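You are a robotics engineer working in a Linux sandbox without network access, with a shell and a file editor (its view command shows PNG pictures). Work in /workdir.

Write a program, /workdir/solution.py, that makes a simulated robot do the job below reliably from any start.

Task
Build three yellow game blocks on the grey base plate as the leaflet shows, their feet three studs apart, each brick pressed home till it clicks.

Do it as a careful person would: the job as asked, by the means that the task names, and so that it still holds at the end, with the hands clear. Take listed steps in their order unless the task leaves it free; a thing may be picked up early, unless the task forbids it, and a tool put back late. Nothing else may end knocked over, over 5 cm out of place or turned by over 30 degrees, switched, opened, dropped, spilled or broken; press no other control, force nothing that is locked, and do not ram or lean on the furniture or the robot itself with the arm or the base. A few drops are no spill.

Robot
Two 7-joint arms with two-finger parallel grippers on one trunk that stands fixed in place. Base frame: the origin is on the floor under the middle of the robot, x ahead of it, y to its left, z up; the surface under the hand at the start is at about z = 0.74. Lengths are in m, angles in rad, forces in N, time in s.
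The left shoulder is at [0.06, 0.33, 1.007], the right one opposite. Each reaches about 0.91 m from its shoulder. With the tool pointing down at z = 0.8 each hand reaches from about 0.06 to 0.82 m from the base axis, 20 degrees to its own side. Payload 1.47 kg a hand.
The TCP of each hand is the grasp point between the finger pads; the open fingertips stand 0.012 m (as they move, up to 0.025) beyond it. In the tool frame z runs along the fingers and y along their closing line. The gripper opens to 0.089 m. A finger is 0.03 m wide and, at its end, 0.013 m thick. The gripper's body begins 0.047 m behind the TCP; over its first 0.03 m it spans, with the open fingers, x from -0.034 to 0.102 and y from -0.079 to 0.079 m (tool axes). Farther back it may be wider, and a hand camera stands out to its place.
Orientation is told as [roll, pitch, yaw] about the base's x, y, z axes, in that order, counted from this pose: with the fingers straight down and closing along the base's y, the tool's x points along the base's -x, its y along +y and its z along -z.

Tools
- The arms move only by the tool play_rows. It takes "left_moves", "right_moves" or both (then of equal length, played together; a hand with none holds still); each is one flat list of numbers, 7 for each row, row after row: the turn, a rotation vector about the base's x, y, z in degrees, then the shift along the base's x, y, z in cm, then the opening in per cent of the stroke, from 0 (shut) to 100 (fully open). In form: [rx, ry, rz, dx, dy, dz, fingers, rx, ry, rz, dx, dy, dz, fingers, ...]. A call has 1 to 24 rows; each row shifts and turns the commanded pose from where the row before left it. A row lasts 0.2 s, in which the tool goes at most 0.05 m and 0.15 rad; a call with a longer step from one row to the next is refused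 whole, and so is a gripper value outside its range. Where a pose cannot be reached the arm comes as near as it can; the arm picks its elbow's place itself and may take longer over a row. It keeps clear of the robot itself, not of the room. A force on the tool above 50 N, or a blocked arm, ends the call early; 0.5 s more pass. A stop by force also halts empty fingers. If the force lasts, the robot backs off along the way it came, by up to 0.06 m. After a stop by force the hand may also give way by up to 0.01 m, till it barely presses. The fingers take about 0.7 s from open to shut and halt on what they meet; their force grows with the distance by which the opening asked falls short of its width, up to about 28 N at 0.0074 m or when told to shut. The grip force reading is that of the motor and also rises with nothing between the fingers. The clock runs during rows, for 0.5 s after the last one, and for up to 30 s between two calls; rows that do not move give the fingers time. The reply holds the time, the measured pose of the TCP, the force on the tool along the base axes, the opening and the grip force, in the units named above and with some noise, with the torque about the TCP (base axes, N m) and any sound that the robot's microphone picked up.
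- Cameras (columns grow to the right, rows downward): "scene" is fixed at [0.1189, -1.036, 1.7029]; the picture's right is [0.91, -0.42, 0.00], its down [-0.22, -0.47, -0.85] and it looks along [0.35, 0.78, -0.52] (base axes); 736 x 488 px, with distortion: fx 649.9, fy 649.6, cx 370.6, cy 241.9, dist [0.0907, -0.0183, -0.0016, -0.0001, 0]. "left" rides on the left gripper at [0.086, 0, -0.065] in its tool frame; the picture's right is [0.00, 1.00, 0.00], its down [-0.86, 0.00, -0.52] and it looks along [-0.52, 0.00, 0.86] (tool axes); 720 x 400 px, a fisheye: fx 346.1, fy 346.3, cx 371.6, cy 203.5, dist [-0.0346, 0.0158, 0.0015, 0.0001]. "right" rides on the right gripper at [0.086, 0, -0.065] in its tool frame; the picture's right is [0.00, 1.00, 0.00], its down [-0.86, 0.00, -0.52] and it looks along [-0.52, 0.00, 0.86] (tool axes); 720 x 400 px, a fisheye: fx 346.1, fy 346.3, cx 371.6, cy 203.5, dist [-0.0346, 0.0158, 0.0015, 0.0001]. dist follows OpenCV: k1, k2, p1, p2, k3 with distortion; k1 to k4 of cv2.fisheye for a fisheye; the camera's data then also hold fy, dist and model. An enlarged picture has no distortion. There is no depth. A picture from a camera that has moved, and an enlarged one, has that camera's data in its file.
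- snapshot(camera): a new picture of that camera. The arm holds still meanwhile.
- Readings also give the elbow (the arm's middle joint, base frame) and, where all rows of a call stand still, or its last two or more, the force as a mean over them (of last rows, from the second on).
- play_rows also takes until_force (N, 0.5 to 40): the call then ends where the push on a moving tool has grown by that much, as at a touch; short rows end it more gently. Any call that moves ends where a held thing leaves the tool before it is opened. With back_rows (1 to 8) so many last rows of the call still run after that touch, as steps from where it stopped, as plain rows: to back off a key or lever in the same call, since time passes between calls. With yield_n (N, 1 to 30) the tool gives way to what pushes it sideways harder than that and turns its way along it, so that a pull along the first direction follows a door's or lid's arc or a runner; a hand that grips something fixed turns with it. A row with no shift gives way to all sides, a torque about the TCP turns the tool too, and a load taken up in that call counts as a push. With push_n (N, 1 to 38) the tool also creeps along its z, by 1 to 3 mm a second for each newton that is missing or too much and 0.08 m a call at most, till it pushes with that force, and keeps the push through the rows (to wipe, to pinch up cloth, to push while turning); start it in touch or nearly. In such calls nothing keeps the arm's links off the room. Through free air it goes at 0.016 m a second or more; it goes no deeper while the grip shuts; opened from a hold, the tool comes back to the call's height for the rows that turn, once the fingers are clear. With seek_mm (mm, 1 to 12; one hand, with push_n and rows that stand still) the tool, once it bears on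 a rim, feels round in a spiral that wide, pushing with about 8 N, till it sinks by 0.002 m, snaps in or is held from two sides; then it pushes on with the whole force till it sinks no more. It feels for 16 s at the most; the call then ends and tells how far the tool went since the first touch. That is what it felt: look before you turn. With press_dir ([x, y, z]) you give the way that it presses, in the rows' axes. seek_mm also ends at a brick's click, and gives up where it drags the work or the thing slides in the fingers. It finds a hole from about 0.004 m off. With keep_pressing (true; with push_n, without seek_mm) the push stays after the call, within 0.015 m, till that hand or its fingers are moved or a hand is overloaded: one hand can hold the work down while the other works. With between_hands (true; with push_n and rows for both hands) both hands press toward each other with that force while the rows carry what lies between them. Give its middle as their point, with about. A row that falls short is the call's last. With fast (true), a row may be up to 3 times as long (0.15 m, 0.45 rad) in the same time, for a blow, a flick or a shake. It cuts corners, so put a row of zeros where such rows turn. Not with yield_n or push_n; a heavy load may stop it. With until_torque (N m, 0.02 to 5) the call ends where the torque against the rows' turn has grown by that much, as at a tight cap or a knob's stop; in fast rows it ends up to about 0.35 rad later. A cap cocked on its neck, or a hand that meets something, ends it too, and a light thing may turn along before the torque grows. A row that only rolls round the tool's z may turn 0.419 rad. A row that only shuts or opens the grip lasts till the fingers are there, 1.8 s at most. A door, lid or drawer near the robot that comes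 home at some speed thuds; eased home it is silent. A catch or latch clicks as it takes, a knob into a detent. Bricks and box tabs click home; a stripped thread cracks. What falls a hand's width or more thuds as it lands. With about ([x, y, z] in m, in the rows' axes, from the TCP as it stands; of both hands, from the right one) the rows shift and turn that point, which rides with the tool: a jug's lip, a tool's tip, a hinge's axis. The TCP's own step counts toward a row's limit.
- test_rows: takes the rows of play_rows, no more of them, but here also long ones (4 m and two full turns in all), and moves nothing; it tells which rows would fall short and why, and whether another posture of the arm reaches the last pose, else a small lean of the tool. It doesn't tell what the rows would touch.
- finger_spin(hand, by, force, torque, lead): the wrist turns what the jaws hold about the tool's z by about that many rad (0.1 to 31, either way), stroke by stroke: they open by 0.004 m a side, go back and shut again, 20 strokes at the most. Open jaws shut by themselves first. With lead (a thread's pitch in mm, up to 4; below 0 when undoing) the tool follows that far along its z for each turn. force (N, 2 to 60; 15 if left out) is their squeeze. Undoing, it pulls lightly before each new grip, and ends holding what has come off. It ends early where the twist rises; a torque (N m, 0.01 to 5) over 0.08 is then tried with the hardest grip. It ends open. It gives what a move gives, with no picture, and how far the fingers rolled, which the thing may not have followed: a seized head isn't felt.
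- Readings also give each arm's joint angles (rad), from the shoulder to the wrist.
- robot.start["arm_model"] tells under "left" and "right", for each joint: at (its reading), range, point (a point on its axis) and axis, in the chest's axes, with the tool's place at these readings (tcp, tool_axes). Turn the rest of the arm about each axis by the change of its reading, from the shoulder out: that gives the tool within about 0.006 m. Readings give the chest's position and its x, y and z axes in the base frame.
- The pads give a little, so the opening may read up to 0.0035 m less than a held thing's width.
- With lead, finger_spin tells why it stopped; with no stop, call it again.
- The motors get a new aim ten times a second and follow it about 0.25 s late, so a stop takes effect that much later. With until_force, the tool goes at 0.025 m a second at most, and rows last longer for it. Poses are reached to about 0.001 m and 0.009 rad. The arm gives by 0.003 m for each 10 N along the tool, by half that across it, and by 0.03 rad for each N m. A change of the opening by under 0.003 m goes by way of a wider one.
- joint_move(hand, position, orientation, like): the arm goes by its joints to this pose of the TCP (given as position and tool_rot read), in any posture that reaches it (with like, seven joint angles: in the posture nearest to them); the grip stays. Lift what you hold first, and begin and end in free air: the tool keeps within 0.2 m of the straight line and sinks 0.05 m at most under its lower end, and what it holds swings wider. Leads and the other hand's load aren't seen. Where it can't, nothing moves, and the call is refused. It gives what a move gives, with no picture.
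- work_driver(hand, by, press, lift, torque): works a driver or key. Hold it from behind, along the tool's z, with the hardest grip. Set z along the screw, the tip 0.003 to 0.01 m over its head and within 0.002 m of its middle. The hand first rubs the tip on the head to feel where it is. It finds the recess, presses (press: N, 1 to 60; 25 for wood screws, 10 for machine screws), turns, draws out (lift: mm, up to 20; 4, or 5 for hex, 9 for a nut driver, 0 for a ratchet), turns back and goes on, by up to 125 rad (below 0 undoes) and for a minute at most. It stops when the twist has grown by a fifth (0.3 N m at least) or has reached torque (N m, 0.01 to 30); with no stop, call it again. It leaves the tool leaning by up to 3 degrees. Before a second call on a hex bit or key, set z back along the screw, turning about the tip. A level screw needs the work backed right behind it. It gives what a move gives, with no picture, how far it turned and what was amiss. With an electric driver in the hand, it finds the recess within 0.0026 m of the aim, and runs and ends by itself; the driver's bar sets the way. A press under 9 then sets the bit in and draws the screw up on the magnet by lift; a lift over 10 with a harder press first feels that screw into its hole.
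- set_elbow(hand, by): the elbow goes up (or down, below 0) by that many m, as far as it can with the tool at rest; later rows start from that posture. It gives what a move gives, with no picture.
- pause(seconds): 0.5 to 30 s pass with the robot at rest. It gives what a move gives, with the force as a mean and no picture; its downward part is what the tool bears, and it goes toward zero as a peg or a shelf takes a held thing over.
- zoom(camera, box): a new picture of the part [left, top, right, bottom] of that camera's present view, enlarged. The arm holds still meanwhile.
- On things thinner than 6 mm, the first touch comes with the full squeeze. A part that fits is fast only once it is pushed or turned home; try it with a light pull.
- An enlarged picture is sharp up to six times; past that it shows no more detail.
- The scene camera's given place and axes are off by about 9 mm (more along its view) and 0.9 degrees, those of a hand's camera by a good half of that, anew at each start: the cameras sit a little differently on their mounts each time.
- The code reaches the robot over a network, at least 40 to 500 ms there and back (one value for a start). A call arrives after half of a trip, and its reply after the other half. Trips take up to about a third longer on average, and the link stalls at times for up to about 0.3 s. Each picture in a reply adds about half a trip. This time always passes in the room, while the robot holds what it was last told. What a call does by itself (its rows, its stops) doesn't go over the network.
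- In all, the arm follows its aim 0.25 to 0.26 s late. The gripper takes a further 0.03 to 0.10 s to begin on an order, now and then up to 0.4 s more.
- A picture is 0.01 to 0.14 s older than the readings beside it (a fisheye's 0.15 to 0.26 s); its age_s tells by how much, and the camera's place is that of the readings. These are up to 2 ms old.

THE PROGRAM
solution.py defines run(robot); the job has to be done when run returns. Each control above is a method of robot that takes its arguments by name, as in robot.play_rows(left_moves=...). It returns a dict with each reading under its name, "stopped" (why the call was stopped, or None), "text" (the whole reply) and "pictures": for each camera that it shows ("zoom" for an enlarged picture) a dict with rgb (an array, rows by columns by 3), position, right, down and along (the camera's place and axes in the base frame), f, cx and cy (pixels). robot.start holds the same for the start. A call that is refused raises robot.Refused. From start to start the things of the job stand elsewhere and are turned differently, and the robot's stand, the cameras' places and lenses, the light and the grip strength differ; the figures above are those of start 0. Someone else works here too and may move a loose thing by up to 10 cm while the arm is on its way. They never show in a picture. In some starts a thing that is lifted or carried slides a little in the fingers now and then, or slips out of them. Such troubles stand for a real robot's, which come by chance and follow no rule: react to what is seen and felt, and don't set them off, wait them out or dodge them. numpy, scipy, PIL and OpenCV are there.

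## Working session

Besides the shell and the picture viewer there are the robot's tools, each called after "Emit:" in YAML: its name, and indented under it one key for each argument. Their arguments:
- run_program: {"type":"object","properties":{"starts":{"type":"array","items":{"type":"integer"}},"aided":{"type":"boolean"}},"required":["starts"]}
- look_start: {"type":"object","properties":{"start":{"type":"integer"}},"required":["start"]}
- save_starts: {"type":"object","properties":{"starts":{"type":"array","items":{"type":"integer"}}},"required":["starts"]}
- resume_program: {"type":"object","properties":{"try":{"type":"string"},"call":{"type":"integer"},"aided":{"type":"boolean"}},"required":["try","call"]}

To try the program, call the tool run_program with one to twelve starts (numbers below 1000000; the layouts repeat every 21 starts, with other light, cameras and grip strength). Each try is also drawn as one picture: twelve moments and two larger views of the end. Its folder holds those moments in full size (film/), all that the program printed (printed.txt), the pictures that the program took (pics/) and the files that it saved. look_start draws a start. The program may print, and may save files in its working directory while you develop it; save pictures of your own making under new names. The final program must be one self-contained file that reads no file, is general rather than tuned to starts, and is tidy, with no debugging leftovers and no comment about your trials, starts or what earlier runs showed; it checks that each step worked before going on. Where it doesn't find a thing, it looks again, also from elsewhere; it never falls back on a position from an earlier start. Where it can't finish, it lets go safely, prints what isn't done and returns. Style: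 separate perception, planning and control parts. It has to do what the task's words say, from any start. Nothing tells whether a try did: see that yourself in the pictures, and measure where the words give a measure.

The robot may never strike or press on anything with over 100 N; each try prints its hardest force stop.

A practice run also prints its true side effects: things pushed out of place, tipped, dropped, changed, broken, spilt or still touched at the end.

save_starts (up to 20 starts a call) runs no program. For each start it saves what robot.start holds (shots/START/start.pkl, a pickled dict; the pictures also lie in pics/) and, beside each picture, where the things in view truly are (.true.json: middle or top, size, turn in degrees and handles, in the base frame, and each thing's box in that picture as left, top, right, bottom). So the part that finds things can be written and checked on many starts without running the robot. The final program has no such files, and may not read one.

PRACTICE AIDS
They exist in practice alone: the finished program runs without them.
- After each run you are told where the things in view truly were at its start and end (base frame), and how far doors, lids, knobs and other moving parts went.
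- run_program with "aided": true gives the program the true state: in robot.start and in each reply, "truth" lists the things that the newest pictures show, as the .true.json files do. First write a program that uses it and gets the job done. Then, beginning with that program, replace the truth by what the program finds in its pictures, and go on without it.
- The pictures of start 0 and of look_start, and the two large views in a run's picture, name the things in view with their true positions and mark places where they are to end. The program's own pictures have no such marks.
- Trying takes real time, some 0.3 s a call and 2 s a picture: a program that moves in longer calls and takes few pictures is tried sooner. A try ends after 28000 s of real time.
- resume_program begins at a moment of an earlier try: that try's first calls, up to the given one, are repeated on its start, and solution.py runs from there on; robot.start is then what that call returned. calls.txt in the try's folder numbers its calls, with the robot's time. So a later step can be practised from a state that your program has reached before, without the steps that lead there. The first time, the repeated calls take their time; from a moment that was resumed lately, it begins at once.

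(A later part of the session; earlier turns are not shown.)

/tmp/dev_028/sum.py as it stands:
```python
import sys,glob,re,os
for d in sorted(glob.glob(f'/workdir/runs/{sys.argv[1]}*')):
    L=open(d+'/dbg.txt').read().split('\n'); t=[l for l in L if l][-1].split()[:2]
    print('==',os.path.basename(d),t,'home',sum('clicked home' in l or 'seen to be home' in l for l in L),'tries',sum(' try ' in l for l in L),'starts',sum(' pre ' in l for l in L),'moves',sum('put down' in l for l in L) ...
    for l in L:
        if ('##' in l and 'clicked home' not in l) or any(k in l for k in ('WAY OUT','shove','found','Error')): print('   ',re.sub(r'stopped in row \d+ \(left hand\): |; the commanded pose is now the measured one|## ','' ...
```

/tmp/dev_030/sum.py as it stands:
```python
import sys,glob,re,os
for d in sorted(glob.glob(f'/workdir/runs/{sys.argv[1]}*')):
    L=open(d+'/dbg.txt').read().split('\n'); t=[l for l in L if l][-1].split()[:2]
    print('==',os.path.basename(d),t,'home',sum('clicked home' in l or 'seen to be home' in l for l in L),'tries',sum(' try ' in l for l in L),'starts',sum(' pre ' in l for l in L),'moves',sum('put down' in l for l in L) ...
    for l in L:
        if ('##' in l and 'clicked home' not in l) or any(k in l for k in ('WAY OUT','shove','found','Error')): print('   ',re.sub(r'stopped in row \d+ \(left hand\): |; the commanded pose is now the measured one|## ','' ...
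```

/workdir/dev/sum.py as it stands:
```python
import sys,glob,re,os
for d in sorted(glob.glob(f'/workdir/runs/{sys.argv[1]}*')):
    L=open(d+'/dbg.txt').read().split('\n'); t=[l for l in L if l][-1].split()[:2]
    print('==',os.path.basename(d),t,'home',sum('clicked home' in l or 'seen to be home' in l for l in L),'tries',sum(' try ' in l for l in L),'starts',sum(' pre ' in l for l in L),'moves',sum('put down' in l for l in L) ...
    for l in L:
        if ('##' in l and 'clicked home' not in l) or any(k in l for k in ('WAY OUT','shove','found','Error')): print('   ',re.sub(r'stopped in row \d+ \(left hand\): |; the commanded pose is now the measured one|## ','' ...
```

View /workdir/runs/034_start42/film.png

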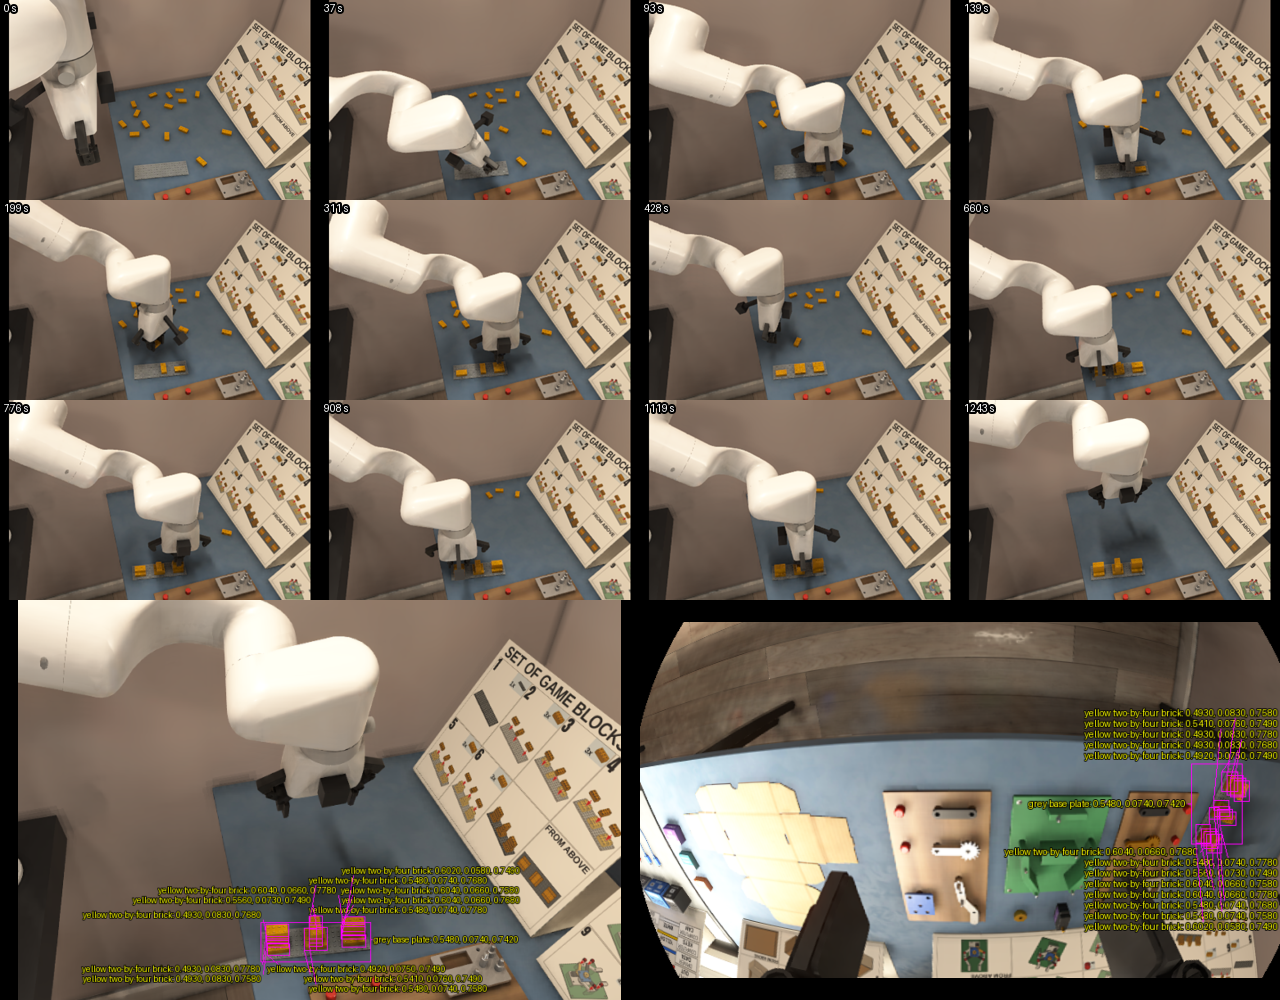

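Emit:
run_program:
  starts: [24,26,29,30,32,35]

```text
start 24: the program ran to its end; ended at 1069 s after 795 calls; force stops 3, the hardest at 50 N; side effects: none; picture: runs/035_start24/film.png
truly, at the start (base frame, m): grey base plate middle [0.566, 0.284, 0.742], turned 94.0 degrees; yellow two-by-four brick middle [0.49, 0.278, 0.746], turned -40.0 degrees; yellow two-by-four brick middle [0.739, 0.324, 0.746], turned -161.0 degrees; yellow two-by-four brick middle [0.627, 0.343, 0.746], turned 109.0 degrees; yellow two-by-four brick middle [0.743, 0.502, 0.746], turned 169.0 degrees; yellow two-by-four brick middle [0.691, 0.345, 0.746], turned -123.0 degrees; yellow two-by-four brick middle [0.598, 0.158, 0.746], turned -44.0 degrees; yellow two-by-four brick middle [0.553, 0.472, 0.746], turned -107.0 degrees; yellow two-by-four brick middle [0.737, 0.248, 0.746], turned 127.0 degrees; yellow two-by-four brick middle [0.564, 0.419, 0.746], turned -110.0 degrees; yellow two-by-four brick middle [0.654, 0.255, 0.746], turned 109.0 degrees; yellow two-by-four brick middle [0.763, 0.439, 0.746], turned -64.0 degrees; yellow two-by-four brick middle [0.667, 0.152, 0.746], turned 8.0 degrees; yellow two-by-four brick middle [0.797, 0.511, 0.746], turned 38.0 degrees; yellow two-by-four brick middle [0.616, 0.457, 0.746], turned 140.0 degrees; yellow two-by-four brick middle [0.794, 0.293, 0.746], turned -10.0 degrees
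truly, at the end (base frame, m): grey base plate middle [0.559, 0.284, 0.742], turned 96.0 degrees; yellow two-by-four brick middle [0.557, 0.228, 0.749], turned 96.0 degrees; yellow two-by-four brick middle [0.553, 0.34, 0.758], turned -84.0 degrees; yellow two-by-four brick middle [0.545, 0.339, 0.749], turned 96.0 degrees; yellow two-by-four brick middle [0.565, 0.229, 0.778], turned -84.0 degrees; yellow two-by-four brick middle [0.561, 0.341, 0.749], turned 96.0 degrees; yellow two-by-four brick middle [0.56, 0.276, 0.749], turned 6.0 degrees; yellow two-by-four brick middle [0.565, 0.229, 0.758], turned 96.0 degrees; yellow two-by-four brick middle [0.559, 0.284, 0.768], turned -174.0 degrees; yellow two-by-four brick middle [0.573, 0.23, 0.749], turned -84.0 degrees; yellow two-by-four brick middle [0.558, 0.292, 0.749], turned 6.0 degrees; yellow two-by-four brick middle [0.553, 0.34, 0.768], turned -84.0 degrees; yellow two-by-four brick middle [0.559, 0.284, 0.758], turned 6.0 degrees; yellow two-by-four brick middle [0.553, 0.34, 0.778], turned 96.0 degrees; yellow two-by-four brick middle [0.565, 0.229, 0.768], turned 96.0 degrees; yellow two-by-four brick middle [0.559, 0.284, 0.778], turned 6.0 degrees
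The blocks' tops are 0.1, 0.1, 0.1 mm from their places.
All three blocks are built.

start 26: the program ran to its end; ended at 942 s after 804 calls; force stops 1, the hardest at 50 N; side effects: none; picture: runs/035_start26/film.png
truly, at the start (base frame, m): grey base plate middle [0.52, 0.243, 0.742], turned -165.0 degrees; yellow two-by-four brick middle [0.533, 0.085, 0.746], turned 13.0 degrees; yellow two-by-four brick middle [0.479, 0.432, 0.746], turned 133.0 degrees; yellow two-by-four brick middle [0.663, 0.208, 0.746], turned -7.0 degrees; yellow two-by-four brick middle [0.43, 0.328, 0.746], turned -44.0 degrees; yellow two-by-four brick middle [0.751, 0.217, 0.746], turned 65.0 degrees; yellow two-by-four brick middle [0.708, 0.153, 0.746], turned 32.0 degrees; yellow two-by-four brick middle [0.655, 0.139, 0.746], turned -31.0 degrees; yellow two-by-four brick middle [0.525, 0.4, 0.746], turned 70.0 degrees; yellow two-by-four brick middle [0.707, 0.394, 0.746], turned 148.0 degrees; yellow two-by-four brick middle [0.433, 0.458, 0.746], turned -100.0 degrees; yellow two-by-four brick middle [0.547, 0.129, 0.746], turned 37.0 degrees; yellow two-by-four brick middle [0.629, 0.405, 0.746], turned 141.0 degrees; yellow two-by-four brick middle [0.596, 0.473, 0.746], turned 156.0 degrees; yellow two-by-four brick middle [0.7, 0.265, 0.746], turned 93.0 degrees; yellow two-by-four brick middle [0.582, 0.358, 0.746], turned -111.0 degrees
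truly, at the end (base frame, m): grey base plate middle [0.511, 0.251, 0.742], turned -164.0 degrees; yellow two-by-four brick middle [0.503, 0.249, 0.749], turned 106.0 degrees; yellow two-by-four brick middle [0.565, 0.266, 0.758], turned -164.0 degrees; yellow two-by-four brick middle [0.455, 0.244, 0.749], turned 16.0 degrees; yellow two-by-four brick middle [0.563, 0.274, 0.749], turned 16.0 degrees; yellow two-by-four brick middle [0.565, 0.266, 0.768], turned 16.0 degrees; yellow two-by-four brick middle [0.511, 0.251, 0.768], turned -74.0 degrees; yellow two-by-four brick middle [0.457, 0.236, 0.758], turned 16.0 degrees; yellow two-by-four brick middle [0.511, 0.251, 0.758], turned -74.0 degrees; yellow two-by-four brick middle [0.457, 0.236, 0.778], turned -164.0 degrees; yellow two-by-four brick middle [0.511, 0.251, 0.778], turned -74.0 degrees; yellow two-by-four brick middle [0.519, 0.253, 0.749], turned -74.0 degrees; yellow two-by-four brick middle [0.457, 0.236, 0.768], turned -164.0 degrees; yellow two-by-four brick middle [0.565, 0.266, 0.778], turned -164.0 degrees; yellow two-by-four brick middle [0.567, 0.259, 0.749], turned -164.0 degrees; yellow two-by-four brick middle [0.459, 0.228, 0.749], turned -164.0 degrees
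Brick 15 may not be home.
The blocks' tops are 0.3, 0.0, 0.2 mm from their places.
All three blocks are built.

start 29: the program ran to its end; ended at 841 s after 666 calls; force stops 1, the hardest at 50 N; side effects: none; picture: runs/035_start29/film.png
truly, at the start (base frame, m): grey base plate middle [0.569, 0.238, 0.742], turned -4.0 degrees; yellow two-by-four brick middle [0.736, 0.179, 0.746], turned -3.0 degrees; yellow two-by-four brick middle [0.675, 0.478, 0.746], turned 90.0 degrees; yellow two-by-four brick middle [0.794, 0.437, 0.746], turned -54.0 degrees; yellow two-by-four brick middle [0.609, 0.408, 0.746], turned -85.0 degrees; yellow two-by-four brick middle [0.592, 0.15, 0.746], turned -1.0 degrees; yellow two-by-four brick middle [0.724, 0.137, 0.746], turned 154.0 degrees; yellow two-by-four brick middle [0.68, 0.324, 0.746], turned 112.0 degrees; yellow two-by-four brick middle [0.656, 0.123, 0.746], turned -12.0 degrees; yellow two-by-four brick middle [0.682, 0.406, 0.746], turned 20.0 degrees; yellow two-by-four brick middle [0.502, 0.319, 0.746], turned 17.0 degrees; yellow two-by-four brick middle [0.516, 0.464, 0.746], turned 150.0 degrees; yellow two-by-four brick middle [0.574, 0.103, 0.746], turned -129.0 degrees; yellow two-by-four brick middle [0.51, 0.41, 0.746], turned 112.0 degrees; yellow two-by-four brick middle [0.586, 0.344, 0.746], turned -85.0 degrees; yellow two-by-four brick middle [0.736, 0.238, 0.746], turned 53.0 degrees
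truly, at the end (base frame, m): grey base plate middle [0.557, 0.24, 0.742], turned -3.0 degrees; yellow two-by-four brick middle [0.557, 0.24, 0.758], turned 87.0 degrees; yellow two-by-four brick middle [0.613, 0.237, 0.778], turned -3.0 degrees; yellow two-by-four brick middle [0.557, 0.24, 0.778], turned -93.0 degrees; yellow two-by-four brick middle [0.501, 0.25, 0.749], turned 177.0 degrees; yellow two-by-four brick middle [0.565, 0.239, 0.749], turned 87.0 degrees; yellow two-by-four brick middle [0.613, 0.237, 0.768], turned 177.0 degrees; yellow two-by-four brick middle [0.549, 0.24, 0.749], turned 87.0 degrees; yellow two-by-four brick middle [0.613, 0.245, 0.749], turned -3.0 degrees; yellow two-by-four brick middle [0.557, 0.24, 0.768], turned 87.0 degrees; yellow two-by-four brick middle [0.612, 0.229, 0.749], turned -3.0 degrees; yellow two-by-four brick middle [0.501, 0.242, 0.778], turned 177.0 degrees; yellow two-by-four brick middle [0.501, 0.242, 0.768], turned 177.0 degrees; yellow two-by-four brick middle [0.613, 0.237, 0.758], turned -3.0 degrees; yellow two-by-four brick middle [0.5, 0.234, 0.749], turned -3.0 degrees; yellow two-by-four brick middle [0.501, 0.242, 0.758], turned -3.0 degrees
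The blocks' tops are 0.2, 0.1, 0.2 mm from their places.
All three blocks are built.

start 30: the program ran to its end; ended at 1133 s after 841 calls; force stops 4, the hardest at 50 N; side effects: none; picture: runs/035_start30/film.png
truly, at the start (base frame, m): grey base plate middle [0.535, 0.328, 0.742], turned 62.0 degrees; yellow two-by-four brick middle [0.529, 0.445, 0.746], turned 24.0 degrees; yellow two-by-four brick middle [0.669, 0.231, 0.746], turned -161.0 degrees; yellow two-by-four brick middle [0.717, 0.365, 0.746], turned 52.0 degrees; yellow two-by-four brick middle [0.561, 0.512, 0.746], turned 98.0 degrees; yellow two-by-four brick middle [0.641, 0.388, 0.746], turned -144.0 degrees; yellow two-by-four brick middle [0.615, 0.189, 0.746], turned -17.0 degrees; yellow two-by-four brick middle [0.732, 0.263, 0.746], turned -43.0 degrees; yellow two-by-four brick middle [0.694, 0.176, 0.746], turned 38.0 degrees; yellow two-by-four brick middle [0.808, 0.248, 0.746], turned -121.0 degrees; yellow two-by-four brick middle [0.763, 0.346, 0.746], turned -56.0 degrees; yellow two-by-four brick middle [0.656, 0.32, 0.746], turned 57.0 degrees; yellow two-by-four brick middle [0.709, 0.421, 0.746], turned 63.0 degrees; yellow two-by-four brick middle [0.626, 0.467, 0.746], turned 56.0 degrees; yellow two-by-four brick middle [0.487, 0.529, 0.746], turned 130.0 degrees; yellow two-by-four brick middle [0.811, 0.165, 0.746], turned 162.0 degrees
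truly, at the end (base frame, m): grey base plate middle [0.527, 0.325, 0.742], turned 60.0 degrees; yellow two-by-four brick middle [0.492, 0.281, 0.749], turned 60.0 degrees; yellow two-by-four brick middle [0.531, 0.332, 0.749], turned 150.0 degrees; yellow two-by-four brick middle [0.499, 0.277, 0.768], turned 60.0 degrees; yellow two-by-four brick middle [0.554, 0.374, 0.768], turned 60.0 degrees; yellow two-by-four brick middle [0.506, 0.273, 0.749], turned 60.0 degrees; yellow two-by-four brick middle [0.548, 0.378, 0.749], turned 60.0 degrees; yellow two-by-four brick middle [0.554, 0.374, 0.758], turned 60.0 degrees; yellow two-by-four brick middle [0.527, 0.325, 0.758], turned -30.0 degrees; yellow two-by-four brick middle [0.499, 0.277, 0.778], turned -120.0 degrees; yellow two-by-four brick middle [0.527, 0.325, 0.768], turned -30.0 degrees; yellow two-by-four brick middle [0.523, 0.318, 0.749], turned 150.0 degrees; yellow two-by-four brick middle [0.499, 0.277, 0.758], turned 60.0 degrees; yellow two-by-four brick middle [0.561, 0.37, 0.749], turned 60.0 degrees; yellow two-by-four brick middle [0.554, 0.374, 0.778], turned -120.0 degrees; yellow two-by-four brick middle [0.527, 0.325, 0.778], turned 150.0 degrees
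The blocks' tops are 0.0, 0.1, 0.2 mm from their places.
All three blocks are built.

start 32: the program ran to its end; ended at 950 s after 722 calls; force stops 1, the hardest at 50 N; side effects: none; picture: runs/035_start32/film.png
truly, at the start (base frame, m): grey base plate middle [0.499, 0.375, 0.742], turned -84.0 degrees; yellow two-by-four brick middle [0.68, 0.222, 0.746], turned -131.0 degrees; yellow two-by-four brick middle [0.674, 0.415, 0.746], turned -147.0 degrees; yellow two-by-four brick middle [0.488, 0.225, 0.746], turned 56.0 degrees; yellow two-by-four brick middle [0.655, 0.469, 0.746], turned 45.0 degrees; yellow two-by-four brick middle [0.599, 0.24, 0.746], turned 35.0 degrees; yellow two-by-four brick middle [0.725, 0.418, 0.746], turned 116.0 degrees; yellow two-by-four brick middle [0.752, 0.337, 0.746], turned 47.0 degrees; yellow two-by-four brick middle [0.658, 0.266, 0.746], turned 16.0 degrees; yellow two-by-four brick middle [0.783, 0.42, 0.746], turned 113.0 degrees; yellow two-by-four brick middle [0.537, 0.168, 0.746], turned 136.0 degrees; yellow two-by-four brick middle [0.809, 0.251, 0.746], turned -154.0 degrees; yellow two-by-four brick middle [0.663, 0.17, 0.746], turned -33.0 degrees; yellow two-by-four brick middle [0.599, 0.425, 0.746], turned -147.0 degrees; yellow two-by-four brick middle [0.648, 0.529, 0.746], turned -16.0 degrees; yellow two-by-four brick middle [0.685, 0.338, 0.746], turned 86.0 degrees
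truly, at the end (base frame, m): grey base plate middle [0.497, 0.371, 0.742], turned -83.0 degrees; yellow two-by-four brick middle [0.497, 0.371, 0.758], turned -173.0 degrees; yellow two-by-four brick middle [0.498, 0.428, 0.749], turned 97.0 degrees; yellow two-by-four brick middle [0.497, 0.371, 0.768], turned 7.0 degrees; yellow two-by-four brick middle [0.512, 0.317, 0.749], turned -83.0 degrees; yellow two-by-four brick middle [0.498, 0.363, 0.749], turned 7.0 degrees; yellow two-by-four brick middle [0.49, 0.427, 0.758], turned 97.0 degrees; yellow two-by-four brick middle [0.504, 0.316, 0.758], turned 97.0 degrees; yellow two-by-four brick middle [0.483, 0.426, 0.749], turned 97.0 degrees; yellow two-by-four brick middle [0.504, 0.316, 0.778], turned 97.0 degrees; yellow two-by-four brick middle [0.504, 0.316, 0.768], turned 97.0 degrees; yellow two-by-four brick middle [0.497, 0.371, 0.778], turned -173.0 degrees; yellow two-by-four brick middle [0.49, 0.427, 0.768], turned 97.0 degrees; yellow two-by-four brick middle [0.496, 0.315, 0.749], turned -83.0 degrees; yellow two-by-four brick middle [0.49, 0.427, 0.778], turned 97.0 degrees; yellow two-by-four brick middle [0.496, 0.379, 0.749], turned 7.0 degrees
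The blocks' tops are 0.1, 0.2, 0.1 mm from their places.
All three blocks are built.

start 35: the program ran to its end; ended at 1192 s after 831 calls; force stops 1, the hardest at 50 N; side effects: none; picture: runs/035_start35/film.png
truly, at the start (base frame, m): grey base plate middle [0.484, 0.207, 0.742], turned -86.0 degrees; yellow two-by-four brick middle [0.693, 0.178, 0.746], turned 105.0 degrees; yellow two-by-four brick middle [0.628, 0.14, 0.746], turned -34.0 degrees; yellow two-by-four brick middle [0.519, 0.352, 0.746], turned 180.0 degrees; yellow two-by-four brick middle [0.609, 0.262, 0.746], turned -106.0 degrees; yellow two-by-four brick middle [0.731, 0.273, 0.746], turned 28.0 degrees; yellow two-by-four brick middle [0.432, 0.016, 0.746], turned -10.0 degrees; yellow two-by-four brick middle [0.494, 0.05, 0.746], turned 37.0 degrees; yellow two-by-four brick middle [0.759, 0.317, 0.746], turned 14.0 degrees; yellow two-by-four brick middle [0.735, 0.079, 0.746], turned -69.0 degrees; yellow two-by-four brick middle [0.45, 0.376, 0.746], turned -80.0 degrees; yellow two-by-four brick middle [0.554, 0.174, 0.746], turned 137.0 degrees; yellow two-by-four brick middle [0.68, 0.286, 0.746], turned -18.0 degrees; yellow two-by-four brick middle [0.705, 0.344, 0.746], turned 104.0 degrees; yellow two-by-four brick middle [0.429, 0.159, 0.746], turned -91.0 degrees; yellow two-by-four brick middle [0.414, 0.2, 0.746], turned -180.0 degrees
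truly, at the end (base frame, m): grey base plate middle [0.482, 0.209, 0.742], turned -87.0 degrees; yellow two-by-four brick middle [0.486, 0.154, 0.768], turned 94.0 degrees; yellow two-by-four brick middle [0.482, 0.209, 0.758], turned 4.0 degrees; yellow two-by-four brick middle [0.487, 0.266, 0.749], turned -87.0 degrees; yellow two-by-four brick middle [0.486, 0.154, 0.758], turned -86.0 degrees; yellow two-by-four brick middle [0.479, 0.265, 0.768], turned 93.0 degrees; yellow two-by-four brick middle [0.479, 0.265, 0.778], turned 93.0 degrees; yellow two-by-four brick middle [0.482, 0.217, 0.749], turned 3.0 degrees; yellow two-by-four brick middle [0.482, 0.21, 0.778], turned 4.0 degrees; yellow two-by-four brick middle [0.482, 0.209, 0.768], turned 4.0 degrees; yellow two-by-four brick middle [0.494, 0.154, 0.749], turned -87.0 degrees; yellow two-by-four brick middle [0.471, 0.265, 0.749], turned 93.0 degrees; yellow two-by-four brick middle [0.486, 0.154, 0.778], turned 94.0 degrees; yellow two-by-four brick middle [0.479, 0.265, 0.758], turned 93.0 degrees; yellow two-by-four brick middle [0.483, 0.201, 0.749], turned 3.0 degrees; yellow two-by-four brick middle [0.478, 0.153, 0.749], turned -87.0 degrees
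Brick 13 may not be home.
The blocks' tops are 0.1, 0.2, 0.1 mm from their places.
All three blocks are built.
```

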